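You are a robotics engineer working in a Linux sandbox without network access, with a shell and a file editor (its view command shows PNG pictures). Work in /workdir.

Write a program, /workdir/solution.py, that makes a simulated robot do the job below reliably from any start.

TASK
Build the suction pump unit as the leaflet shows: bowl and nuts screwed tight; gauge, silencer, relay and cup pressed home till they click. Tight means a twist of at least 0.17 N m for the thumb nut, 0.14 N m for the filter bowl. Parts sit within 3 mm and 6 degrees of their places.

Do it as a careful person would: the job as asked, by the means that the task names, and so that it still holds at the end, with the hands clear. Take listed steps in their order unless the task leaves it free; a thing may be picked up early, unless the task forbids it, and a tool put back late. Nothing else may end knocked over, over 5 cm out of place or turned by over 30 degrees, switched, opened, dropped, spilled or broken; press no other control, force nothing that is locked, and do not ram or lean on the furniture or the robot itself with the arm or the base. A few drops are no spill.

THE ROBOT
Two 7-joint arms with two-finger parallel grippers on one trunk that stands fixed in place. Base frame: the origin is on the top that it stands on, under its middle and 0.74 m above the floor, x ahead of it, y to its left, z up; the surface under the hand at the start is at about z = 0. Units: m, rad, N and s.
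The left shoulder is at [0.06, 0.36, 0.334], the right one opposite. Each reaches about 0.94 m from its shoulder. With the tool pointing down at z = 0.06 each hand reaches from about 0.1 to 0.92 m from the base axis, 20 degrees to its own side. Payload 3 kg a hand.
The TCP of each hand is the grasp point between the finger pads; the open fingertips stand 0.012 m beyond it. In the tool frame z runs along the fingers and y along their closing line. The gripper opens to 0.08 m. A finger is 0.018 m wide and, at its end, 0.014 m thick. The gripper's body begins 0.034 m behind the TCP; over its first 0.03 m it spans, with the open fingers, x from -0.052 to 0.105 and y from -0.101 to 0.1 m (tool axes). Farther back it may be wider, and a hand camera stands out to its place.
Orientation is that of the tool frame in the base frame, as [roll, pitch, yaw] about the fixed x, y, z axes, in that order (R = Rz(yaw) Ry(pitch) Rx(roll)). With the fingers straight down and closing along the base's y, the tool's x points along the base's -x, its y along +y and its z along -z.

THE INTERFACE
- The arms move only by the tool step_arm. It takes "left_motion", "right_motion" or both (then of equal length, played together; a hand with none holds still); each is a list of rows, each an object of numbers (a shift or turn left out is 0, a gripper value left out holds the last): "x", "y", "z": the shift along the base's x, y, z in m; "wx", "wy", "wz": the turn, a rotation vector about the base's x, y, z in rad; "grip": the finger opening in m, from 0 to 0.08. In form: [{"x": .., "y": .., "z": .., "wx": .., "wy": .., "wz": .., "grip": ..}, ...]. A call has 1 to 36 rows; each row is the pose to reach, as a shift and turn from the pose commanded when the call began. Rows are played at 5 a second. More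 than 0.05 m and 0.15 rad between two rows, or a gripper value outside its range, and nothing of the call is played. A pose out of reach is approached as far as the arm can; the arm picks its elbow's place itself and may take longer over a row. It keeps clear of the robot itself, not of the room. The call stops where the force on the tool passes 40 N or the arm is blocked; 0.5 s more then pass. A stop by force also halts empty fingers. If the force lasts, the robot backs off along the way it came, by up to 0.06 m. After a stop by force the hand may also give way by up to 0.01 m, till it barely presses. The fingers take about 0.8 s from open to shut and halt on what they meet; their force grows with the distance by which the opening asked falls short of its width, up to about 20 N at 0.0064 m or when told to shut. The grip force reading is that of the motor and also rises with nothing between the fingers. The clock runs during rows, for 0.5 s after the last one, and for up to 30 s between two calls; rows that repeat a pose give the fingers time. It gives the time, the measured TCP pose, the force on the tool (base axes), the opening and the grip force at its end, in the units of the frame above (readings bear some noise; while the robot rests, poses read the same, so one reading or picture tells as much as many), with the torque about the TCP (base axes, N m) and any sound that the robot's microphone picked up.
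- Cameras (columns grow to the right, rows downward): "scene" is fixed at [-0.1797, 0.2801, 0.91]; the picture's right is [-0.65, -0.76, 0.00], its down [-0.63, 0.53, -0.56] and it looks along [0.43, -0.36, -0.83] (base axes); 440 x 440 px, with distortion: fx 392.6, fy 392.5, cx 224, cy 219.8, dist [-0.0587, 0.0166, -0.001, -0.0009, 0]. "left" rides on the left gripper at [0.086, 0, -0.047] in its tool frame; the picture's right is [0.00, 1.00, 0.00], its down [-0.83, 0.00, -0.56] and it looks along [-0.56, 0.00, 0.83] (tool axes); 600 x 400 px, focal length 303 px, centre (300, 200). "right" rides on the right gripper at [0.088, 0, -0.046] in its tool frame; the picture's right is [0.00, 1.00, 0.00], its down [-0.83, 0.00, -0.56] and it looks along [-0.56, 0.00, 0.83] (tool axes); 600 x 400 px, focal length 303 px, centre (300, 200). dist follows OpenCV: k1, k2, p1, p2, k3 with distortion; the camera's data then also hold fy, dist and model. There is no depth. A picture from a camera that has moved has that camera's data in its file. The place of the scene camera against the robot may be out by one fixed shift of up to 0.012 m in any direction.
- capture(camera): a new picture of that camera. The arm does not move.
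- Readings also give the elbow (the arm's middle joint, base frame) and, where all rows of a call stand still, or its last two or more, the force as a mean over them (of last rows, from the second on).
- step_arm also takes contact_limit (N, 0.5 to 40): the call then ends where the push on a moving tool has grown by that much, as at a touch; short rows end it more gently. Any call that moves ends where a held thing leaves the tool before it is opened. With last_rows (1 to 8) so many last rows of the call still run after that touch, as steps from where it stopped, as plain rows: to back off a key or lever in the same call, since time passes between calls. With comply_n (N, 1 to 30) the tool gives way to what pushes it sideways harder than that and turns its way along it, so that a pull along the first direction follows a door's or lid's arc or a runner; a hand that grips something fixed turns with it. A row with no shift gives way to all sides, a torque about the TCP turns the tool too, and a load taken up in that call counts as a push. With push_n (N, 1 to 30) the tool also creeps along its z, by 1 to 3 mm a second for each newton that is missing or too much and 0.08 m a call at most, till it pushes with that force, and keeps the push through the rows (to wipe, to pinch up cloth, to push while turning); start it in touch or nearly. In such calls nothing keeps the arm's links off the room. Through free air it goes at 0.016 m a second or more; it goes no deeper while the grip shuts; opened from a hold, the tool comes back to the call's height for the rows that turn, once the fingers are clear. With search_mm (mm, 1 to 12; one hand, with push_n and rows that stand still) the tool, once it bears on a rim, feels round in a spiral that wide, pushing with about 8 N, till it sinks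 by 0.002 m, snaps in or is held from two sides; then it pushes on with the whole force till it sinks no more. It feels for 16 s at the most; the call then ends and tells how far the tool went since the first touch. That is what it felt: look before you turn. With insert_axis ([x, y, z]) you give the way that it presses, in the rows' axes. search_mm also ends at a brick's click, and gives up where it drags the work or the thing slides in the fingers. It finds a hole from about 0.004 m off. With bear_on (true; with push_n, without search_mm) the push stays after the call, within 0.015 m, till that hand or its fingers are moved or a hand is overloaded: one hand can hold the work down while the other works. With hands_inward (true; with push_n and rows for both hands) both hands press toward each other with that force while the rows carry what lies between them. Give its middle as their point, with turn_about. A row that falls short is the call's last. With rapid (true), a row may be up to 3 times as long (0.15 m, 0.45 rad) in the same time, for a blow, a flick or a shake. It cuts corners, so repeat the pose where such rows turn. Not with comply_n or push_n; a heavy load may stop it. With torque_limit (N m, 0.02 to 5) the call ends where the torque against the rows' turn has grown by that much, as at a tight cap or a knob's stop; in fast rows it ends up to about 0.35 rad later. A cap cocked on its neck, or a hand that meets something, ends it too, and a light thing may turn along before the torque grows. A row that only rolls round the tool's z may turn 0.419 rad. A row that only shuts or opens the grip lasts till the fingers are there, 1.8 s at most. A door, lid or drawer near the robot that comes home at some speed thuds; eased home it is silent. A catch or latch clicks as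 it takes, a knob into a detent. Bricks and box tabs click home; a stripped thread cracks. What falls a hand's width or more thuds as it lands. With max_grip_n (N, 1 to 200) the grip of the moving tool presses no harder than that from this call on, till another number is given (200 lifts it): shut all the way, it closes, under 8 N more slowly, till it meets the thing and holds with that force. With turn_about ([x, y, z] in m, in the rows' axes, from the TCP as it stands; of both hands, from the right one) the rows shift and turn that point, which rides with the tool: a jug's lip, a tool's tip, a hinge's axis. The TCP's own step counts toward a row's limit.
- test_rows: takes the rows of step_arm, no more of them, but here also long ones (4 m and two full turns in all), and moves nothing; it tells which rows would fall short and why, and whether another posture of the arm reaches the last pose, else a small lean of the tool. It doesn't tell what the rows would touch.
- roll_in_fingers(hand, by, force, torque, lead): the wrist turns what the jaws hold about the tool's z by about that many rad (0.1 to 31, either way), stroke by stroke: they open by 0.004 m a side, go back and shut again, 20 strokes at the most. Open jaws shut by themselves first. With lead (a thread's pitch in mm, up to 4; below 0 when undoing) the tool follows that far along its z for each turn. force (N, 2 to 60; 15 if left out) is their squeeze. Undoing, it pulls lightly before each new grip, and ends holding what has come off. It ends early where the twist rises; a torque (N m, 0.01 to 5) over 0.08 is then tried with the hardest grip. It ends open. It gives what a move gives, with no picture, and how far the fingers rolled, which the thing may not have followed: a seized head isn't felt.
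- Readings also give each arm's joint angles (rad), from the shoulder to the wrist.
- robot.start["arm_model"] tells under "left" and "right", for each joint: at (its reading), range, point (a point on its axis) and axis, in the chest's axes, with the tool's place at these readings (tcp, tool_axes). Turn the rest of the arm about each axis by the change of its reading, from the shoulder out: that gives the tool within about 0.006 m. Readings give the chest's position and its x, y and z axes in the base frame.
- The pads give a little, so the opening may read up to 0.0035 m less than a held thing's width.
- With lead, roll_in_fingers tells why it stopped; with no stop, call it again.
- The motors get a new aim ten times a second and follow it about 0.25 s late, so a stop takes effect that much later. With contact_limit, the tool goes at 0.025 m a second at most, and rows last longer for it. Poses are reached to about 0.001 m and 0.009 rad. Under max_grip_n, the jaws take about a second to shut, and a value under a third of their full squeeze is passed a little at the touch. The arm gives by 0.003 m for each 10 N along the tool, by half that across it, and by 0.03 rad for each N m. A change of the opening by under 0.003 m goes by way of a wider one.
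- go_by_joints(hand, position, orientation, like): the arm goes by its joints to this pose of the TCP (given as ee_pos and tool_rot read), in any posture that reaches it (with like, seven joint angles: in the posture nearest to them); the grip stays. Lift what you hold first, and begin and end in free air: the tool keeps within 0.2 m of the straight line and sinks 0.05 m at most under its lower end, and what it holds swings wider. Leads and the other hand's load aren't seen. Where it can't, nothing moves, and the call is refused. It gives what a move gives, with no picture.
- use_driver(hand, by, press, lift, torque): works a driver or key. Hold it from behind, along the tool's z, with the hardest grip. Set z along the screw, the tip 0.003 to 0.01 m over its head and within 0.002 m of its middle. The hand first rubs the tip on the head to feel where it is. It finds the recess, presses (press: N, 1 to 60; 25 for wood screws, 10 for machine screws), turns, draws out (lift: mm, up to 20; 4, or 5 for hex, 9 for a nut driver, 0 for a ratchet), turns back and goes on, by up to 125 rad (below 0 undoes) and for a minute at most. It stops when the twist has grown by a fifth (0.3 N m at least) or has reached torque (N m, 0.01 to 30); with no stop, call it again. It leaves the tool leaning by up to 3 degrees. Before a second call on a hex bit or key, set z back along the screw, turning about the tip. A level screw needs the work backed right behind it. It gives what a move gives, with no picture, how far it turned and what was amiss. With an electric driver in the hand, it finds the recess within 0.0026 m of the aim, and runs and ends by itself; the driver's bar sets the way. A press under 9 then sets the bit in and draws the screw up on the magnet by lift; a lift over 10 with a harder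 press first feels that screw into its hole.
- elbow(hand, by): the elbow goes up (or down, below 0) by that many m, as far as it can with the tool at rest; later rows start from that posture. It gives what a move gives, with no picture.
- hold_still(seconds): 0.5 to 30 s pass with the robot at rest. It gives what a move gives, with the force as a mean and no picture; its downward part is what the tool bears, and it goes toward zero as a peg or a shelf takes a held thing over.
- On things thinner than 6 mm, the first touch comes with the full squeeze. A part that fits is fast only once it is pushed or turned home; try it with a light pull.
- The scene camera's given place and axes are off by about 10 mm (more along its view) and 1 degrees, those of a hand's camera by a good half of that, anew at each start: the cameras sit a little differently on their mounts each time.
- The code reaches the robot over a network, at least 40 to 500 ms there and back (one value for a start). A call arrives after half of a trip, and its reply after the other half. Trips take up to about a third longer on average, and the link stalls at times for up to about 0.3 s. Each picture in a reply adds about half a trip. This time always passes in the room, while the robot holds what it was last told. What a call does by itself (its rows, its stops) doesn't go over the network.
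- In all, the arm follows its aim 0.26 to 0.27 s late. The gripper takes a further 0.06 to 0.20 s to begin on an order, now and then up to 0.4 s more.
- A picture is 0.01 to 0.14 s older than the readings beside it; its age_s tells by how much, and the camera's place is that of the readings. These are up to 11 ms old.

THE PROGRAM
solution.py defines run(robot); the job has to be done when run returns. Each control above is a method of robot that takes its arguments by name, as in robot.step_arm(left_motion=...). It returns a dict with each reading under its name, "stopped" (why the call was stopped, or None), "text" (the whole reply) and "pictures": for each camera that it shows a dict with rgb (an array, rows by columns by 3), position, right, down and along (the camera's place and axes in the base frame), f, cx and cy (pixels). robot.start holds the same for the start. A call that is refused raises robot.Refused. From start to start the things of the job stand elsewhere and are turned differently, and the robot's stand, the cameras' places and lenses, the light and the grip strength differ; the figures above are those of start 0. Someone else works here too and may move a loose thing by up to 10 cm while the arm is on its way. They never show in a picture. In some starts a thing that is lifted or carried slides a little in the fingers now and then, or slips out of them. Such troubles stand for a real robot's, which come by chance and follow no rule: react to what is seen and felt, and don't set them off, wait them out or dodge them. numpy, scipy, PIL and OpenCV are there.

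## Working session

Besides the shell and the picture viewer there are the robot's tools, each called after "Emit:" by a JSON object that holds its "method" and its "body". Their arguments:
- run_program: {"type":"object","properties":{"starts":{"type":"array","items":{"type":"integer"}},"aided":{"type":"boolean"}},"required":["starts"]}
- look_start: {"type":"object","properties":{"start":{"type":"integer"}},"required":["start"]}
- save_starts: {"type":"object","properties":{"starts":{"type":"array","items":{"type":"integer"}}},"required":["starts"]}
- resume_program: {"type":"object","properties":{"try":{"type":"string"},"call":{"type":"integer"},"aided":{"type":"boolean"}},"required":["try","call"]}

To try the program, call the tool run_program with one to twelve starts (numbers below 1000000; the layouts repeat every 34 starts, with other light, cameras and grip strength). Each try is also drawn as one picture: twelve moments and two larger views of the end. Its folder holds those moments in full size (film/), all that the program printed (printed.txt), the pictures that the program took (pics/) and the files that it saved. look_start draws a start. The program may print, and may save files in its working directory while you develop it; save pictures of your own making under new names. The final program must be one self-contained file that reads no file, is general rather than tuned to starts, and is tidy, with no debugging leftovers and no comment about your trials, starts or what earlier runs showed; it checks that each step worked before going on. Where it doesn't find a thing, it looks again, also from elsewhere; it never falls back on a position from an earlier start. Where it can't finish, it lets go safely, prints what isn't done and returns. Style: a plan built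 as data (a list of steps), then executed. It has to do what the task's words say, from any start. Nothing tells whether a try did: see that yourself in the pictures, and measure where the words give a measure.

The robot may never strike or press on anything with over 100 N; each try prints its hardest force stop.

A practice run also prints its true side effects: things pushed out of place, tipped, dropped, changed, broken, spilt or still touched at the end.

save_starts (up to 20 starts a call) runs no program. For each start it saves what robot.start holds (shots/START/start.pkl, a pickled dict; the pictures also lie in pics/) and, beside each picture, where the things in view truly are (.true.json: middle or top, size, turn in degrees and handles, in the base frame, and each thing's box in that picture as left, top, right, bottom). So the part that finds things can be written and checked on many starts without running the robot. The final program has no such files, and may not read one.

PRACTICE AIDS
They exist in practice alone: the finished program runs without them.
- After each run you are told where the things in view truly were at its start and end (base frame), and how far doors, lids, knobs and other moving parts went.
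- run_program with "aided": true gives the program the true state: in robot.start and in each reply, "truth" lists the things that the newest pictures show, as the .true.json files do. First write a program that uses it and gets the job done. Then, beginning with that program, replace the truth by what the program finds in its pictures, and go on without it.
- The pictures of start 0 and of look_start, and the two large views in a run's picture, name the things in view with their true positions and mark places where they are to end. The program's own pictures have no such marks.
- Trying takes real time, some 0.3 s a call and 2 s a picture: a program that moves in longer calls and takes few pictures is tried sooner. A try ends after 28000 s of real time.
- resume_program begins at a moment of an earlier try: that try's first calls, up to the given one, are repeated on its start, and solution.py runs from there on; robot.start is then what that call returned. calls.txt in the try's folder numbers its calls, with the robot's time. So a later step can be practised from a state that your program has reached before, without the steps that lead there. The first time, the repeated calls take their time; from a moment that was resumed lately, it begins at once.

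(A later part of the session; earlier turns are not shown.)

```bash
cd /workdir && cat src/f_bench.py src/x_log.py
```

```text
# ---------------------------------------------------------------- what is known about the bench

HEADINGS = np.arange(12) * np.pi / 6
SURE = 0.25


def fence(*solids):
    return Thing('fence', Shape(*solids, spacing=1))


# Routes keep above LOW_ZONE. Until the room has been measured, they also keep out of the zones where it might be.
LOW_ZONE = fence(slab(-200, 800, -1400, 700, 0, 50))
UNKNOWN_ZONES = fence(
    slab(-200, 800, -1400, 700, 0, 110), slab(700, 900, -1400, 900, 0, 1500),
    Solid(slab(450, 900, -1400, 400, 0, 0).lower, slab(650, 900, -1400, 400, 0, 320).upper, 'grey'))


def overlap(a, b):
    return min(a.distance(b.centre), b.distance(a.centre)) < 0.003


def behind_balls(eye, points, balls, radii):
    """Whether any of some balls lies between an eye and each point."""
    rays = points - eye
    along = np.clip(rays @ (balls - eye).T / (rays * rays).sum(1)[:, None], 0, 1)
    return (norm(eye + along[..., None] * rays[:, None] - balls) < radii).any(1)


class Bench:
    """The room and the work as the cameras have shown them, and the ways to move and look among them."""

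    def __init__(self, body, kit):
        self.body, self.kit, self.held = body, Counter(kit), None
        self.cameras = {h: Camera(h, inv(body.pose(h)) @ given_pose(body.reading['pictures'][h])) for h in HANDS}
        self.shunned = {hand: [] for hand in HANDS}
        self.wall, self.furniture, self.screens = -0.52, [UNKNOWN_ZONES], [FEET, POLE]
        self.chassis, self.boards, self.fitted = None, [], []
        self.leads, self.last_seen = {}, {}

    # ---- the model

    def unfitted(self):
        """How many parts of each kind must be lying about."""
        return self.kit - Counter(part.name for part in self.fitted + [self.held] if part)

    def loose(self):
        """The likeliest reading of the leads: no two parts in one place, and no more of a kind than there are."""
        kept, left = [], self.unfitted()
        for lead in sorted(self.leads, key=self.leads.get, reverse=True):
            if left[lead.name] and not any(overlap(lead, other) for other in kept):
                kept.append(lead)
                left[lead.name] -= 1
        return kept

    def assembly(self, without=None):
        """The chassis and the parts fitted to it, whose poses are kept in its frame."""
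        parts = [t.at(self.chassis.pose @ t.pose) for t in self.fitted if t is not without]
        return [self.chassis] + parts if self.chassis else []

    def things(self, without=None):
        return self.assembly(without) + [t for t in self.boards + self.loose() if t is not without]

    def space(self, hand, things, other_q=None, transit=False):
        walls = [fence(slab(-1000, 1000, -2000, self.wall / MM, 0, 1500))] + self.furniture + [LOW_ZONE] * transit
        other_q = RESTS[OTHER[hand]][0] if other_q is None else other_q
        return Space(hand, self.body.limits[hand], walls, things, other_q, self.shunned[hand])

    def forget(self, thing):
        self.leads = {lead: score for lead, score in self.leads.items() if not overlap(lead, thing)}

    # ---- moving

    def travel(self, hand, postures, load=None):
        """Takes an arm through free air to the first of some postures that it can get to, and tells which."""
        body, opening = self.body, self.body.opening(hand)
        space = self.space(hand, self.things(), body.joints(OTHER[hand]), transit=True)

        def slide_to(q):
            if np.abs(q - body.joints(hand)).max() > 0.01:
                body.glide(hand, forward(hand, q)[7], contact_limit=8)

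        slide_to(space.roomier(body.joints(hand), opening, load))
        for k, q in enumerate(postures[:5]):
            goal = space.roomier(q, opening, load)
            way = space.route(body.joints(hand), goal, opening, load)
            for stop in way or ():
                if not body.swing_to(hand, stop):
                    self.shunned[hand].append(stop)
                    break
            else:
                if way:
                    if goal is not q:
                        slide_to(q)
                    return k
        raise Trouble(f'the {hand} arm found no way')

    def park(self, hand):
        if np.abs(self.body.joints(hand) - RESTS[hand])[:, :6].max(1).min() > 0.1:
            self.travel(hand, RESTS[hand])

    # ---- looking

    def snap(self, hand):
        picture = self.body.call('capture', camera=hand)['pictures'][hand]
        return View(picture, self.cameras[hand], self.body.pose(hand), self.body.opening(hand))

    def look(self, target, distance, tilt, hands=None, headings=HEADINGS, unlike=(), cover=None):
        """A picture of a point from about that far off and that far from plumb, or None if no camera gets there.

        It is taken from another side than the views in unlike, and shows as many of the points in cover as it can.
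        """
        target = np.asarray(target, float)
        reach, heading, pitch, lean = lattice(distance * np.array([1, 1.25, 1.55]), headings,
                                              tilt + np.array([0, -0.25, 0.25, 0.5]), (0, 0.4, -0.4)).T
        rots = turn(2, heading) @ turn(0, lean) @ turn(1, np.arccos(MOUNT[2, 2]) - pitch) @ DOWN
        tools = frame(rots, target - reach[:, None] * (rots @ MOUNT[:3, 2]) - rots @ MOUNT[:3, 3])
        eyes = tools @ MOUNT
        costs = 2 * np.abs(angle_between(-eyes[:, :3, 2], UP) - tilt) + 8 * (reach - distance)
        for view in unlike:
            costs += 3 * np.maximum(0, 0.9 - angle_between(eyes[:, :3, 2], view.pose[:3, 2]))
            costs += np.maximum(0, 1.2 - angle_between(eyes[:, :3, 0], view.pose[:3, 0]))
        if cover is not None:
            local = apply(inv(eyes), cover[norm(cover - target) < 0.35])
            costs -= 3 * (np.abs(local[..., :2]) < local[..., 2:] * [0.8, 0.5]).all(-1).mean(1)
        near = [t for t in self.things() if t.distance(target) > 0.008]
        for thing, offset in product(self.screens + near, ((0.012, 0, 0), (-0.012, 0, 0), (0, 0.012, 0), (0, -0.012, 0))):
            costs += thing.hides(eyes[:, :3, 3], np.tile(target + offset, (len(eyes), 1)))
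        for hand in hands or sorted(HANDS, key=lambda h: norm(BASES[h] - target) + 0.1 * (h == 'left')):
            space = self.space(hand, self.things(), transit=True)
            usable = np.flatnonzero(space.hand_gap(tools, 0.08) > 0.02)
            usable = usable[np.argsort(costs[usable])[:150]]
            which, q = space.solutions(tools[usable], 0.2)
            prices = costs[usable][which] + 0.3 * np.abs(q - self.body.joints(hand)).max(1)
            postures = [q for _, k, q in space.choices(which, q, prices, 0.02)
                        if not self.behind_arm(hand, q, eyes[usable[k], :3, 3], target[None])[0]]
            try:
                if postures:
                    self.park(OTHER[hand])
                    self.travel(hand, postures)
                    return self.snap(hand)
            except Trouble:
                continue
        return None

    @staticmethod
    def behind_arm(hand, q, eye, points):
        upper = BALL_LINKS <= 4
        return behind_balls(eye, points, link_balls(forward(hand, q))[upper], BALL_RADII[upper])

    def look_round(self, target, sights, hands=None):
        """Pictures of a point from different sides, one for each distance and tilt as far as they can be had."""
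        views = []
        for distance, tilt in sights:
            views += filter(None, [self.look(target, distance, tilt, hands, unlike=views)])
        return views

    def sweep(self, distance, tilt, least, near=None):
        """Pictures that cover the table, those near a point first, till no patch of so many unseen spots is left."""
        unseen = lattice(np.arange(-0.02, 0.6, 0.025), np.arange(self.wall + 0.02, 0.36, 0.025), [0.02])
        unseen = unseen[np.min([t.distance(unseen) for t in self.screens], 0) > 0.012]
        while len(unseen):
            crowd = (norm(unseen[:, None] - unseen) < 0.6 * distance).sum(1)
            if crowd.max() < least:
                return
            target = unseen[(crowd / (1 if near is None else 0.03 + norm(unseen - near))).argmax()]
            view, done = self.look(target, distance, tilt, cover=unseen), norm(unseen - target) < 0.06
            if view:
                seen = view.shows(unseen, self.screens, 30) & (norm(unseen - view.eye) < 1.4 * distance)
                for hand in HANDS:
                    seen &= ~self.behind_arm(hand, self.body.joints(hand), view.eye, unseen)
                done |= seen
                yield view
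            unseen = unseen[~done]

    # ---- getting to know the bench

    def survey(self):
        """Finds the room, the chassis, the boards and the parts, and calibrates the cameras on the chassis."""
        self.park('left')
        walls = [self.look((0.3, -0.6, 0), 0.45, 0.75, ['right'], [-QUARTER])]
        if walls[0] is None:
            raise Trouble('the side wall could not be looked at')
        self.wall = (wall_foot(walls) or self.wall - 0.025) + 0.025
        fronts = self.front_views(0.42)
        overviews = list(self.sweep(0.34, 0, 12))
        self.find_chassis(overviews)
        self.wall = wall_foot(walls + overviews) or self.wall
        self.find_furniture(fronts)
        self.find_boards(overviews)
        for view in overviews:
            self.notice(view, KINDS)

    def find_furniture(self, views):
        leaflet, panel = Thing('leaflet', LEAFLET), Thing('panel', PANEL)
        for distance in (0.5, 0.36, None):
            options = [[locate(leaflet, views, (0.54, y, -1.8), (0.72, y + 0.08, -1.35)) for y in self.wall + ticks(0.2, 0.1) + 0.4],
                       [locate(panel, views, (0.35, self.wall + 0.6, 0), (0.6, self.wall + 1.0, 0), 0.02)]]
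            leaflet, panel = (max((fit(t, views, (5, 4, 3, 2), FLAT) for t in kind), key=lambda t: agreement(t, views))
                              for kind in options)
            if min(agreement(leaflet, views), agreement(panel, views)) > 0.3:
                break
            if not distance:
                raise Trouble('the leaflet and the switch panel were not made out')
            views = self.front_views(distance) or views
        stand = Thing('stand', LEAFLET_STAND, leaflet.pose)
        back = max(0.7, apply(stand.pose, stand.shape.corners)[:, 0].max())
        self.furniture = [stand, panel, fence(slab(back / MM, 1200, -1400, 900, 0, 1500))]
        self.screens = self.screens + [stand, panel]

    def front_views(self, distance):
        return [view for y, hand in ((self.wall + 0.42, 'right'), (self.wall + 0.85, 'left'))
                if (view := self.look((0.5, y, 0), distance, 0.55, [hand, OTHER[hand]], [0, 0.4, -0.4]))]

    def find_chassis(self, views):
        rough = locate(Thing('chassis', CHASSIS), views, (0.1, self.wall + 0.1, -np.pi), (0.5, 0.25, np.pi))
        self.chassis = rough
        sights = ((0.24, 0.58), (0.24, 0.3), (0.16, 0.58), (0.18, 0.75))
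        close = [view for hand in HANDS for view in self.look_round(rough.centre - 0.02 * UP, sights, [hand])]
        if not close:
            raise Trouble('the chassis could not be looked at')
        options = [rough.at(rough.pose @ spin(angle)) for angle in (0, np.pi)]
        self.chassis = calibrate(options, close, views)
        if agreement(self.chassis, close) < 0.35:
            raise Trouble('the chassis was not made out')

    def find_boards(self, views):
        for _ in range(2):
            taken = [self.chassis] + self.boards
            rough = locate(Thing('board', SMALL_BOARD), views, (0.1, self.wall + 0.05, 0), (0.5, 0.3, np.pi),
                           allowed=lambda spots: np.min([t.distance(spots) for t in taken], 0) > 0.05)
            options = [either_way(relocate(Thing('board', shape, rough.pose @ spin(angle)), views, 0.045, 0.15), views)
                       for shape, angle in product((SMALL_BOARD, LARGE_BOARD), (0, QUARTER))]
            self.boards.append(max(options, key=lambda board: agreement(board, views)))

    # ---- finding the parts

    def notice(self, view, names, on_chassis=False):
        """Notes the parts of some kinds that a picture seems to show."""
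        solid = self.screens + ([] if on_chassis else [self.chassis])

        def allowed(spots):
            inside = (spots[:, 0] > -0.1) & (spots[:, 0] < 0.7) & (spots[:, 1] > self.wall) & (spots[:, 1] < 0.5)
            seen = view.shows(spots, self.screens)
            return inside & seen & (np.min([t.distance(spots * [1, 1, 0.2]) for t in solid], 0) > 0)

        for name in names:
            for score, thing in sightings(view, name, allowed):
                rivals = [lead for lead in self.leads if lead.name == name and overlap(lead, thing)]
                if score > max([0.2] + [self.leads[lead] for lead in rivals]) and not self.in_assembly(thing):
                    self.leads = {lead: s for lead, s in self.leads.items() if lead not in rivals} | {thing: score}

    def in_assembly(self, thing):
        """Whether a supposed part is really a piece of the chassis or one of the parts fitted to it."""
        return any(t.distance(thing.centre) < (0.015 if t.name == thing.name else 0) for t in self.assembly())

    def missing(self):
        return list(self.unfitted() - Counter(lead.name for lead in self.loose()))

    def examine(self, lead):
        """Looks closely at a lead from two sides, and corrects or drops it and the leads round it."""
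        views = self.look_round(lead.centre, [(0.16, 0.58)] * 2)
        self.last_seen[lead.name] = lead.centre
        if len(views) < 2:
            del self.leads[lead]
            return []
        self.boards = [either_way(b, views, self.things(b)) if b.distance(lead.centre) < 0.06 else b for b in self.boards]
        studied = []
        for old in [t for t in self.leads if norm(t.centre - lead.centre) < 0.13]:
            occluders = self.screens + [t for t in self.things() if t.name in KINDS and not overlap(t, old)] + [self.chassis]
            if old is lead or all(view.shows(old.centre[None], occluders, 35)[0] for view in views):
                del self.leads[old]
                score, thing = study(old.name, views, old.centre, occluders)
                if score > SURE:
                    self.leads[thing] = score + 0.15
                    studied += [thing] * (old is lead)
        for view in views:
            self.notice(view, set(self.missing() + [lead.name] * (not studied)))
        return studied

    def follow_leads(self, name):
        for _ in range(6):
            leads = [t for t in self.loose() if t.name == name] or [t for t in self.leads if t.name == name]
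            if not leads:
                return None
            for thing in self.examine(max(leads, key=self.leads.get)):
                if thing in self.loose():
                    return thing
                self.leads.pop(thing, None)
        return None

    def find(self, name):
        """A loose part of a kind, seen closely just now. If no lead is borne out, the table is searched again."""
        if thing := self.follow_leads(name):
            return thing
        for distance, tilt in ((0.28, 0.1), (0.24, 0.55)):
            for view in self.sweep(distance, tilt, 1, self.last_seen.get(name)):
                self.notice(view, set(self.missing() + [name]), on_chassis=True)
                if thing := self.follow_leads(name):
                    return thing
        raise Trouble(f'no {name} was found')

    def refit_chassis(self, view, occluders=()):
        """Corrects the chassis's pose from a close picture, and tells how far that moved it."""
        old, occluders = self.chassis, [*occluders, *self.assembly()[1:]]
        new = fit(old, [view], (3, 2, 1.5), FLAT, occluders)
        if agreement(new, [view], occluders) < 0.45:
            sought = [fit(relocate(old, [view], *span), [view], (5, 3, 2, 1.5), FLAT, occluders)
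                      for span in ((0.015, 0.1), (0.1, 0.4))]
            new = max([new] + sought, key=lambda option: agreement(option, [view], occluders))
        if agreement(new, [view], occluders) < 0.25:
            raise Trouble('the chassis is not where it was')
        self.chassis = new
        return norm(new.cloud() - old.cloud()).max()


# ================================================================ development logging (not in the final file)
import pickle, time, functools, traceback
np.set_printoptions(precision=3, suppress=True, linewidth=200)
DEV = dict(depth=0, truth=[], n=0, clock=0, file=None, states=[], shots=[], bench=None)


def log(*a):
    if DEV['file'] is None:
        DEV['file'] = open('log.txt', 'w')
    print('%3d %4.0f %3.0f' % (DEV['n'], DEV['clock'], time.process_time()), ' ' * DEV['depth'], *a, file=DEV['file'], flush=True)


def mm(v, d=1):
    return '[' + ' '.join('%.*f' % (d, x * 1e3) for x in np.ravel(v)) + ']'


def versus(thing):
    name = {'chassis': 'pump chassis'}.get(thing.name, thing.name)
    true = [t for t in DEV['truth'] if t['name'] == name and 'centre' in t]
    if not true:
        return ''
    t = min(true, key=lambda t: norm(np.array(t['centre']) - thing.centre))
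    return ' err' + mm(thing.centre - t['centre']) + (' T%d' % t['tilt'] if abs(t['tilt'] - np.degrees(angle_between(thing.axis, UP))) > 2.5 else '')


def show(x):
    if isinstance(x, Thing):
        return '<%s %s t%.0f y%.0f%s>' % (x.name, mm(x.centre, 0), np.degrees(angle_between(x.axis, UP)), np.degrees(np.arctan2(x.pose[1, 0], x.pose[0, 0])), versus(x))
    if isinstance(x, Grasp):
        return 'g%d/%.1f/w%.0f' % (round(np.degrees(x.slant)), x.pose[2, 3] * 1e3, x.width * 1e3)
    if isinstance(x, Approach):
        return '%s:%s t%.0f c%.1f' % (x.hand, show(x.grasp), np.degrees(angle_between(x.tools[0][:3, 2], -UP)), x.cost)
    if isinstance(x, Meeting):
        return 'pass>%s c%.1f' % (show(x.grasp), x.cost)
    if isinstance(x, Step):
        return x.part
    if isinstance(x, Hold):
        return 'hold %s %s' % (x.hand, show(x.grasp))
    if isinstance(x, View):
        return 'view#%s' % getattr(x, 'number', '')
    if isinstance(x, (list, tuple)):
        return '(' + ', '.join(map(show, x[:4])) + ')'
    if isinstance(x, np.ndarray):
        return mm(x[:3, 3]) if x.shape == (4, 4) else str(x) if x.size < 8 else 'array'
    if isinstance(x, (float, np.floating)):
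        return '%.4g' % x
    return str(x)[:50]


def state(tag):
    b = DEV['bench']
    pack = lambda t: (t.name, t.pose.copy())
    DEV['states'].append(dict(
        tag=tag, n=DEV['n'], wall=b.wall, furniture=[pack(t) for t in b.furniture], chassis=b.chassis and b.chassis.pose.copy(),
        back=b.furniture[-1].shape.corners[:, 0].min(),
        boards=[(t.shape is LARGE_BOARD, t.pose.copy()) for t in b.boards], fitted=[pack(t) for t in b.fitted],
        leads=[(*pack(t), s) for t, s in b.leads.items()], held=b.held and (b.held.hand, b.held.name, b.held.grasp.pose.copy(), b.held.grasp.width),
        cameras={h: (c.mount.copy(), list(c.greys)) for h, c in b.cameras.items()}, shunned={h: list(v) for h, v in b.shunned.items()},
        reading={k: v for k, v in b.body.reading.items() if k not in ('pictures', 'text', 'arm_model')}, truth=DEV['truth'], limits=b.body.limits))
    pickle.dump(DEV['states'], open('states.pkl', 'wb'))


def watch(owner, name, before=False, quiet=False, snapshot=False):
    inner = getattr(owner, name) if owner else globals()[name]

    @functools.wraps(inner)
    def outer(*a, **k):
        args = ' '.join(map(show, a[1:] if owner else a[:1]))
        if snapshot:
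            state(name + ' ' + args)
        if before:
            log(name, args)
        DEV['depth'] += before
        try:
            r = inner(*a, **k)
        except Trouble as e:
            DEV['depth'] -= before
            log('!!' if not getattr(e, 'told', 0) else '..', name, '' if before else args, e)
            e.told = 1
            raise
        DEV['depth'] -= before
        if not quiet and (r is not None or not before):
            log('=' if before else name + ' ' + args + ' =', show(r))
        return r
    setattr(owner, name, outer) if owner else globals().__setitem__(name, outer)


def logged_call(self, control, **k):
    DEV['n'] += 1
    if DEV['clock'] > DEV.get('limit', 2700):
        raise SystemExit('out of practice time')
    try:
        r = plain_call(self, control, **k)
    except Trouble as e:
        DEV['n'] -= 1
        log('REFUSED', str(e)[:260], np.round(k.get('like', 0), 2))
        raise
    DEV['clock'] = r.get('clock', DEV['clock'])
    if r.get('truth'):
        DEV['truth'] = r['truth']
    if control == 'capture':
        return r
    hand = k.get('hand') or [x for x in k if x.endswith('_motion')][0][:-7]
    notes = [l[:200] for l in r['text'].split('\n') if not l.startswith(('left_', 'right_', 'clock', 'chest', 'truth', '{', '[', ' ', 'stops so', 'hardest', 'stopped in')) and 'joints allow' not in l and l]
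    rows = k.get(hand + '_motion')
    what = control if not rows else 'grip %.1f' % (rows[-1]['grip'] * 1e3) if 'grip' in rows[-1] else 'rows%d %s lim%s' % (len(rows), mm([rows[-1].get(c, 0) for c in 'xyz']), k.get('contact_limit', '-'))
    if control != 'go_by_joints' or notes or r['stopped']:
        log('   .', hand[0], what, '>', mm(r[hand + '_ee_pos']), 'F', np.round(r[hand + '_force']), 'o%.1f' % (r[hand + '_opening'] * 1e3), 'g%.0f' % r[hand + '_grasp_force'],
            ('STOP ' + r['stopped'][:110]) if r['stopped'] else '', notes or '', 'q7 %.2f' % self.joints(hand)[6] if control == 'roll_in_fingers' else '')
    return r


plain_call, Body.call = Body.call, logged_call
plain_snap, plain_init = Bench.snap, Bench.__init__


def logged_snap(self, hand):
    view = plain_snap(self, hand)
    view.number = DEV['n']
    DEV['shots'].append(dict(n=DEV['n'], hand=hand, tool=view.tool, opening=view.opening, truth=DEV['truth']))
    pickle.dump(DEV['shots'], open('shots.pkl', 'wb'))
    return view


def logged_init(self, *a):
    plain_init(self, *a)
    DEV['bench'] = self


Bench.snap, Bench.__init__ = logged_snap, logged_init
for name in ('survey', 'find_chassis', 'examine'):
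    watch(Bench, name, before=True)
watch(Bench, 'find', before=True, snapshot=True)
for name in ('look', 'refit_chassis'):
    watch(Bench, name)
watch(Bench, 'travel', quiet=True)
watch(Planner, 'best', snapshot=True)
watch(Planner, 'from_above')
for name in ('carry_out', 'pick', 'hand_over', 'set_down', 'insert', 'measure', 'press', 'screw', 'recover'):
    watch(Fitter, name, before=True, snapshot=name in ('measure',))
for name in ('close_on',):
    watch(Fitter, name)
watch(Fitter, 'regard', snapshot=True)
for name in ('study', 'wall_foot'):
    watch(None, name)
plain_survey, plain_regard, plain_measure = Bench.survey, Fitter.regard, Fitter.measure


def logged_survey(self):
    plain_survey(self)
    log('WALL %.3f' % self.wall, show(self.chassis), *map(show, self.furniture[:2] + self.boards))
    for t in self.loose():
        log('  lead %.2f' % self.leads[t], show(t))
    log('  missing', self.missing(), 'spare', len(self.leads) - len(self.loose()))
    state('surveyed')


def logged_regard(self, views):
    before = self.held_part()
    r = plain_regard(self, views)
    log('  in hand was', show(before), 'now', show(self.held_part()))
    return r


def logged_measure(self, step, hand):
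    plain_measure(self, step, hand)
    log('  SITS at %.1f' % (self.placed.pose[2, 3] / MM), show(self.placed.at(self.bench.chassis.pose @ self.placed.pose)), show(self.bench.chassis))


Bench.survey, Fitter.regard, Fitter.measure = logged_survey, logged_regard, logged_measure
plain_run = run


def run(robot):
    try:
        plain_run(robot)
    except SystemExit:
        log('TIME LIMIT')
    except Exception:
        log(traceback.format_exc())
        raise
    finally:
        log('END')
```

```bash
cd /workdir && cat src/d1_edges.py src/d2_colour.py
```

```text
# ---------------------------------------------------------------- pictures

MOUNT = frame(np.array([[0, 1, 0], [-0.8266, 0, -0.563], [-0.563, 0, 0.8266]]).T, (0.087, 0, -0.0465))


def sample(image, uv):
    """Bilinear samples of an image at points of any array shape."""
    flat = (uv.reshape(-1, 2) - 0.5).astype(np.float32)
    padded = np.vstack([flat, np.zeros((-len(flat) % 512 or 512, 2), np.float32)]).reshape(-1, 512, 2)
    values = cv2.remap(image, padded, None, cv2.INTER_LINEAR, borderMode=cv2.BORDER_REPLICATE)
    return values.reshape((-1,) + image.shape[2:])[:len(flat)].reshape(uv.shape[:-1] + image.shape[2:])


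@dataclass(eq=False)
class Camera:
    """What has been learnt about a hand camera: its pose in the tool frame and its colour cast.

    Its anchor is a match of the hand's own pads, which ties that pose down at close range.
    """
    hand: str
    mount: np.ndarray
    greys: list = field(default_factory=list)
    anchor: object = None


def given_pose(picture):
    axes = np.array([picture['right'], picture['down'], picture['along']], float).T
    return frame(Rotation.from_matrix(axes).as_matrix(), picture['position'])


class View:
    """One picture of a hand camera, with the tool's pose and opening at that time."""

    def __init__(self, picture, camera, tool, opening):
        self.picture, self.camera, self.tool, self.opening = picture, camera, tool, opening
        self.rgb = np.asarray(picture['rgb'], np.uint8)
        self.focal, self.centre = picture['f'], np.array([picture['cx'], picture['cy']])
        self.size = np.array(self.rgb.shape[1::-1])
        self.fine = cv2.GaussianBlur(self.rgb.astype(np.uint16) * 256, (0, 0), 0.6)
        self.fingers = [Thing('fingers', finger_shape(round(opening, 4)), tool)]
        camera.greys.append(grey_of(self.rgb))

    @property
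    def pose(self):
        return self.tool @ self.camera.mount

    @property
    def eye(self):
        return self.pose[:3, 3]

    def project(self, points):
        local = (points - self.eye) @ self.pose[:3, :3]
        return local[..., :2] / np.maximum(local[..., 2:], 1e-4) * self.focal + self.centre

    def rays(self, uv):
        flat = (np.asarray(uv, float) - self.centre) / self.focal
        return unit(np.concatenate([flat, np.ones(flat.shape[:-1] + (1,))], -1)) @ self.pose[:3, :3].T

    def on_level(self, uv, z):
        rays = self.rays(uv)
        return self.eye + rays * ((z - self.eye[2]) / np.minimum(rays[..., 2:], -1e-3))

    def shows(self, points, occluders=(), border=3):
        """Whether each point is in the picture and hidden neither by the fingers nor by the occluders."""
        uv = self.project(points)
        seen = ((uv > border) & (uv < self.size - border)).all(-1)
        for thing in (*self.fingers, *occluders):
            index = np.flatnonzero(seen)
            if len(index):
                seen[index] = ~thing.hides(self.eye, points[index])
        return seen


@cache
def finger_shape(opening):
    boxes = hand_boxes(opening, fingers_only=True) / MM + [-1.5, 1.5]
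    return Shape(*[slab(*box.ravel()) for box in boxes], spacing=1)


# ---------------------------------------------------------------- fitting shapes to edges

FREE, FLAT, FIXED = np.ones(6), np.array([1, 1, 0, 0, 0, 1]), np.zeros(6)


def outline(view, thing, occluders=(), pitch=3.0):
    """Points on the edges of a thing that the view shows, and the edges' directions, in the thing's frame."""
    shape = thing.shape
    index = shape.edges_from(apply(inv(thing.pose), view.eye))
    tail, head = shape.tail[index], shape.head[index]
    length = np.minimum(norm(view.project(apply(thing.pose, head)) - view.project(apply(thing.pose, tail))), 500)
    which, t = spread(length, int(length.sum() / pitch) + 1)
    points = tail[which] + t * (head - tail)[which]
    seen = view.shows(apply(thing.pose, points), (thing, *occluders))
    return points[seen], unit(head - tail)[which][seen], index[which][seen]


def across(view, points, directions):
    """Pixel places of edge points, and the edges' normals there."""
    uv = view.project(points)
    tangent = unit(view.project(points + MM * directions) - uv)
    return uv, tangent[..., ::-1] * [-1, 1]


def contrast(a, b):
    """How clearly two colours differ, from 0 to 1."""
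    step = norm(a - b) / (6 + np.minimum(norm(a), norm(b)) * 0.025)
    return step ** 2 / (1 + step ** 2)


def find_edges(view, uv, normal, reach):
    """For each point the offset along its normal to the likeliest edge, and that edge's weight."""
    count = int(2 * reach) + 3
    offsets = np.arange(-count, count + 1) * 0.5
    line = sample(view.fine, uv[:, None] + offsets[:, None] * normal[:, None]) / np.float32(256)
    rise, offsets = norm(line[:, 2:] - line[:, :-2]), offsets[2:-2]
    before, peak, after = rise[:, :-2], rise[:, 1:-1], rise[:, 2:]
    weight = contrast(line[:, 4:], line[:, :-4]) * ((peak >= before) & (peak > after))
    best = (weight * (1 + 0.15 * np.log1p(peak)) * np.exp(-(offsets / reach) ** 2)).argmax(1)
    pick = np.arange(len(uv)), best
    nudge = (before[pick] - after[pick]) / np.minimum(before[pick] - 2 * peak[pick] + after[pick], -1e-6) / 4
    return offsets[best] + np.clip(nudge, -0.25, 0.25), weight[pick]


class Match:
    """Points on a thing's edges, each paired with the edge line that a picture shows near it."""

    def __init__(self, view, thing, reach, occluders=(), pitch=3.0):
        self.view, self.reach = view, reach
        self.points, directions, self.edges = outline(view, thing, occluders, pitch)
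        uv, self.normal = across(view, apply(thing.pose, self.points), directions @ thing.pose[:3, :3].T)
        self.miss, self.weight = find_edges(view, uv, self.normal, reach)
        self.line = (uv * self.normal).sum(1) + self.miss

    def equations(self, pose):
        """The points at a pose, their pixel shifts per metre of motion, their misses and robust weights."""
        view, points = self.view, apply(pose, self.points)
        local = (points - view.eye) @ view.pose[:3, :3]
        lean = (self.normal * local[:, :2]).sum(1) / local[:, 2]
        slope = (np.c_[self.normal, -lean] * view.focal / local[:, 2:]) @ view.pose[:3, :3].T
        miss = self.line - (view.project(points) * self.normal).sum(1)
        return points, slope, miss, self.weight / (1 + (miss / (0.4 * self.reach)) ** 2)


def nudged(pose, twist, pivot):
    """A pose shifted by twist[:3] and turned by twist[3:] about a pivot."""
    return frame(rotmat(twist[3:]), pivot + twist[:3]) @ shift(-pivot) @ pose


def solve(thing, matches, freedom=FREE, cameras=(), prior=None):
    """One Gauss-Newton step for a thing's pose, and for the mounts of the cameras named.

    A prior is a pose that the thing is believed to have, the spread of its six coordinates, and their axes.
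    """
    size = 6 + 6 * len(cameras)
    stiffness, pull = np.diag([4e4] * 3 + [20.0] * 3 + [1e3] * (size - 6)), np.zeros(size)
    terms = [(match, thing.pose, freedom, 1) for match in matches]
    for match, pose, free, trust in terms + [(c.anchor, c.anchor.view.tool, FIXED, 40) for c in cameras]:
        points, slope, miss, weight = match.equations(pose)
        rows, view, weight = np.zeros((len(miss), size)), match.view, trust * weight
        rows[:, :6] = np.c_[slope, np.cross(points - thing.centre, slope)] * free
        if view.camera in cameras:
            at, axes = 6 + 6 * cameras.index(view.camera), view.pose[:3, :3]
            rows[:, at:at + 6] = -np.c_[slope @ axes, np.cross(points - view.eye, slope) @ axes]
        stiffness += rows.T @ (rows * weight[:, None])
        pull += rows.T @ (weight * miss)
    if prior is not None:
        belief, axes = thing.at(prior[0]), np.kron(np.eye(2), prior[2])
        firmness = axes @ np.diag(9 * freedom / np.square(prior[1])) @ axes.T
        stiffness[:6, :6] += firmness
        pull[:6] += firmness @ np.r_[belief.centre - thing.centre, rotvec(belief.pose[:3, :3] @ thing.pose[:3, :3].T)]
    step = np.linalg.solve(stiffness, pull).reshape(-1, 6)
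    for camera, twist in zip(cameras, step[1:]):
        camera.mount = camera.mount @ frame(rotmat(twist[3:]), twist[:3])
    return thing.at(nudged(thing.pose, step[0], thing.centre))


def fit(thing, views, reaches=(4, 3, 2, 1.5), freedom=FREE, occluders=(), cameras=(), prior=None):
    """A thing moved so that its edges lie on those in the pictures."""
    for reach in reaches:
        matches = [Match(view, thing, reach, occluders) for view in views]
        for _ in range(2):
            thing = solve(thing, matches, freedom, cameras, prior)
    return thing


# ---------------------------------------------------------------- colours and templates

# Redness and blueness against green, their spread along and across that tint, and the range of log brightness.
PAINTS = {
    'red': (0.52, -0.03, 0.10, 0.03, -1.2, 2), 'orange': (0.37, -0.25, 0.10, 0.035, -0.9, 2),
    'bronze': (0.34, -0.25, 0.07, 0.025, -0.8, 0.4), 'brass': (0.19, -0.43, 0.075, 0.045, -1.1, 2),
    'amber': (0.33, -0.36, 0.08, 0.05, -0.8, 2),
    'wood': (0.16, -0.20, 0.04, 0.02, -0.8, 2), 'blue': (-0.28, 0.42, 0.08, 0.04, -1, 2),
    'glass': (-0.13, 0.13, 0.05, 0.015, -0.45, 2), 'sky': (-0.12, 0.08, 0.035, 0.012, -0.6, 2),
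    'slate': (-0.07, 0.10, 0.03, 0.018, -1.5, -0.2), 'dark': (0.0, 0.02, 0.07, 0.05, -9, -0.7),
    'white': (0.0, -0.015, 0.04, 0.025, 0.18, 2), 'cream': (0.012, -0.042, 0.02, 0.015, -0.55, 2),
    'dial': (0.02, -0.03, 0.09, 0.04, -0.45, 2), 'grey': (0.0, -0.005, 0.05, 0.04, -0.6, 2), 'steel': (-0.01, 0.03, 0.07, 0.06, -0.65, 2),
    'hole': (0.0, 0.01, 9, 9, -9, -0.4), 'any': (0.0, 0.01, 9, 9, -9, 9)}
LAYERS = {paint: k for k, paint in enumerate(PAINTS)}
PLAIN = ('cream', 'dial', 'grey', 'steel', 'hole', 'any')
BEARINGS, PAD = 8, 64


def grey_of(rgb):
    """The commonest near-neutral colour of a picture, which is that of the table and the walls."""
    pixels = rgb[:300:4, ::4].reshape(-1, 3).astype(float)
    pixels = np.vstack([pixels[(pixels.min(1) > 50) & (pixels.max(1) < 250)], np.ones(3)])
    tints, grey = pixels / pixels.mean(1, keepdims=True), np.ones(3)
    for width in (0.12, 0.06, 0.04, 0.04):
        weight = np.exp(-(norm(tints - grey) / width) ** 2)
        grey = weight @ tints / weight.sum()
    return grey


def colour_features(rgb, grey):
    """Redness and blueness against green, and log brightness against the table nearby, for each pixel."""
    balanced = cv2.GaussianBlur(rgb.astype(np.float32), (0, 0), 0.7) / grey.astype(np.float32)
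    red, green, blue = cv2.split(cv2.resize(balanced, None, fx=1 / 8, fy=1 / 8, interpolation=cv2.INTER_AREA) + 1)
    ground = (blue < 1.03 * green) & (blue > 0.55 * green) & (red < 1.4 * green) & (red > 0.5 * np.percentile(red, 70))
    weight = ground.astype(np.float32) + np.float32(1e-4)
    for _ in range(2):
        total, count = (cv2.GaussianBlur(a, (0, 0), 3.5) + 0.05 * cv2.GaussianBlur(a, (0, 0), 12)
                        for a in (weight * red, weight))
        level = total / count
        weight = ground / (1 + (np.log(red / level) / 0.12) ** 2) + np.float32(1e-4)
    red, green, blue = cv2.split(balanced)
    level, bright = cv2.resize(level, red.shape[::-1]), np.maximum(np.maximum(red, green), blue)
    scale = bright + 0.15 * level
    return (red - green) / scale, (blue - green) / scale, np.log((bright + 0.05 * level) / (1.05 * level))


@lru_cache(7)
def layers(view):
    """For each pixel of a padded picture, how well it matches each paint, and an edge of each bearing."""
    red, blue, light = colour_features(view.rgb, np.median(view.camera.greys, 0))
    maps = []
    for r, b, along, athwart, low, high in PAINTS.values():
        c, s = unit([r, b]).astype(np.float32)
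        miss = ((((red - r) * c + (blue - b) * s) / along) ** 2 + (((blue - b) * c - (red - r) * s) / athwart) ** 2
                + (np.maximum(np.maximum(low - light, light - high), 0) / 0.07) ** 2)
        maps.append(1 / (1 + (miss / 4) ** 2))
    logs = cv2.GaussianBlur(np.log(view.rgb + np.float32(25)), (0, 0), 1.0)
    dx, dy = (cv2.Sobel(logs, -1, *order) / 8 for order in ((1, 0), (0, 1)))
    xx, xy, yy = (np.einsum('...i,...i', *pair) for pair in ((dx, dx), (dx, dy), (dy, dy)))
    energy, coherence = xx + yy, np.hypot(xx - yy, 2 * xy) + 1e-9
    ridge = energy / (energy + 0.025 ** 2) * np.sqrt(energy / (cv2.dilate(energy, np.ones((5, 5))) + 1e-9))
    for bearing in np.arange(BEARINGS, dtype=np.float32) * np.pi / BEARINGS:
        agreement = ((xx - yy) * np.cos(2 * bearing) + 2 * xy * np.sin(2 * bearing)) / coherence
        maps.append(ridge * np.maximum(agreement, 0) ** 2)
    stack = np.full((len(maps), *(view.size[::-1] + 2 * PAD)), 50, np.uint8)
    fingers = np.zeros(view.size[::-1], np.uint8)
    for solid in view.fingers[0].shape.solids:
        corners = view.project(apply(view.tool, np.vstack([solid.lower, solid.upper])))
        cv2.fillConvexPoly(fingers, cv2.convexHull(corners.astype(np.int32)), 1)
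    for layer, values in zip(stack, maps):
        layer[PAD:-PAD, PAD:-PAD] = np.where(fingers, 50, 255 * values)
    return stack


@cache
def template(shape, direction):
    """Where a shape seen from a direction has its paints, its edges, and the background just outside it."""
    count = 48 if shape.radius < 0.08 else 120
    eye = shape.middle + unit(direction) * max(0.22, 2.5 * shape.radius)
    facing = (shape.normals * unit(eye - shape.skin)).sum(1)
    seen = np.flatnonzero(facing > 0.05)
    seen = seen[~shape.hides(eye, shape.skin[seen])]
    area = {paint: facing[seen][shape.paints[seen] == paint].sum() for paint in set(shape.paints[seen])}
    weights = facing[seen] * [(0.01 if paint == 'any' else area[paint] ** -0.5) for paint in shape.paints[seen]]
    faces = seen[np.argsort(shape.paints[seen], kind='stable')]
    faces = faces[spread(weights[np.argsort(shape.paints[seen], kind='stable')], count)[0]]

    index = shape.edges_from(eye)
    tail, run = shape.tail[index], shape.head[index] - shape.tail[index]
    which, t = spread(norm(np.cross(run, unit(eye - tail))), 6 * count)
    points, run, owners = tail[which] + t * run[which], unit(run[which]), shape.owner[index][which]
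    seen = ~shape.hides(eye, points)
    points, run, owners = points[seen], run[seen], owners[seen]
    edges = spread(np.ones(len(points)), count)[0]

    aside = unit(np.cross(run, eye - points)) * max(0.003, 0.06 * shape.radius)
    halo, paints = np.vstack([points + aside, points - aside]), np.tile([shape.solids[k].paint for k in owners], 2)
    outside = ~shape.hides(eye, 2 * halo - eye)
    vivid = outside & ~np.isin(paints, PLAIN)
    ring = spread(vivid + 1e-6 * outside + 1e-12, count // 2)[0]
    ring_layers = [LAYERS[paint if vivid.any() else 'white'] for paint in paints[ring]]
    return (np.vstack([shape.skin[faces], points[edges], halo[ring]]), run[edges],
            np.array([LAYERS[paint] for paint in shape.paints[faces]] + [0] * count + ring_layers))


def scan(view, shape, poses, shifts=((0, 0),), thinning=1):
    """How well a picture shows a shape at each pose, moved by each shift in pixels: paint, edges and clear halo."""
    back = np.einsum('nji,nj->ni', poses[:, :3, :3], view.eye - poses[:, :3, 3]) - shape.middle
    directions, which = np.unique(np.rint(unit(back) * (7 if shape.radius < 0.08 else 2)), axis=0, return_inverse=True)
    points, run, layer = (np.array(part)[which.ravel(), ::thinning]
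                          for part in zip(*[template(shape, tuple(d)) for d in directions]))
    count, rot = run.shape[1], np.swapaxes(poses[:, :3, :3], 1, 2)
    points = points @ rot + poses[:, None, :3, 3]
    normal = across(view, points[:, count:2 * count], run @ rot)[1]
    bearing = np.rint(np.arctan2(normal[..., 1], normal[..., 0]) / np.pi * BEARINGS).astype(int) % BEARINGS
    layer[:, count:2 * count] = len(PAINTS) + bearing
    stack, shifts = layers(view), np.asarray(shifts)
    reach = np.abs(shifts).max()
    uv = np.clip(np.floor(view.project(points)) + PAD, reach, view.size + 2 * PAD - 1 - reach).astype(int)
    flat = (layer * stack.shape[1] + uv[..., 1]) * stack.shape[2] + uv[..., 0]
    values = stack.take(flat.T[:, :, None].astype(np.int32) + (shifts @ [1, stack.shape[2]]).astype(np.int32))
    paint, edges, halo = (part.sum(0, np.uint16) / (255 * len(part)) for part in np.split(values, [count, 2 * count]))
    return paint, edges, 1 - halo


def likeness(view, shape, poses, shifts=((0, 0),)):
    paint, edges, clear = scan(view, shape, poses, shifts)
    return paint * edges * clear
```

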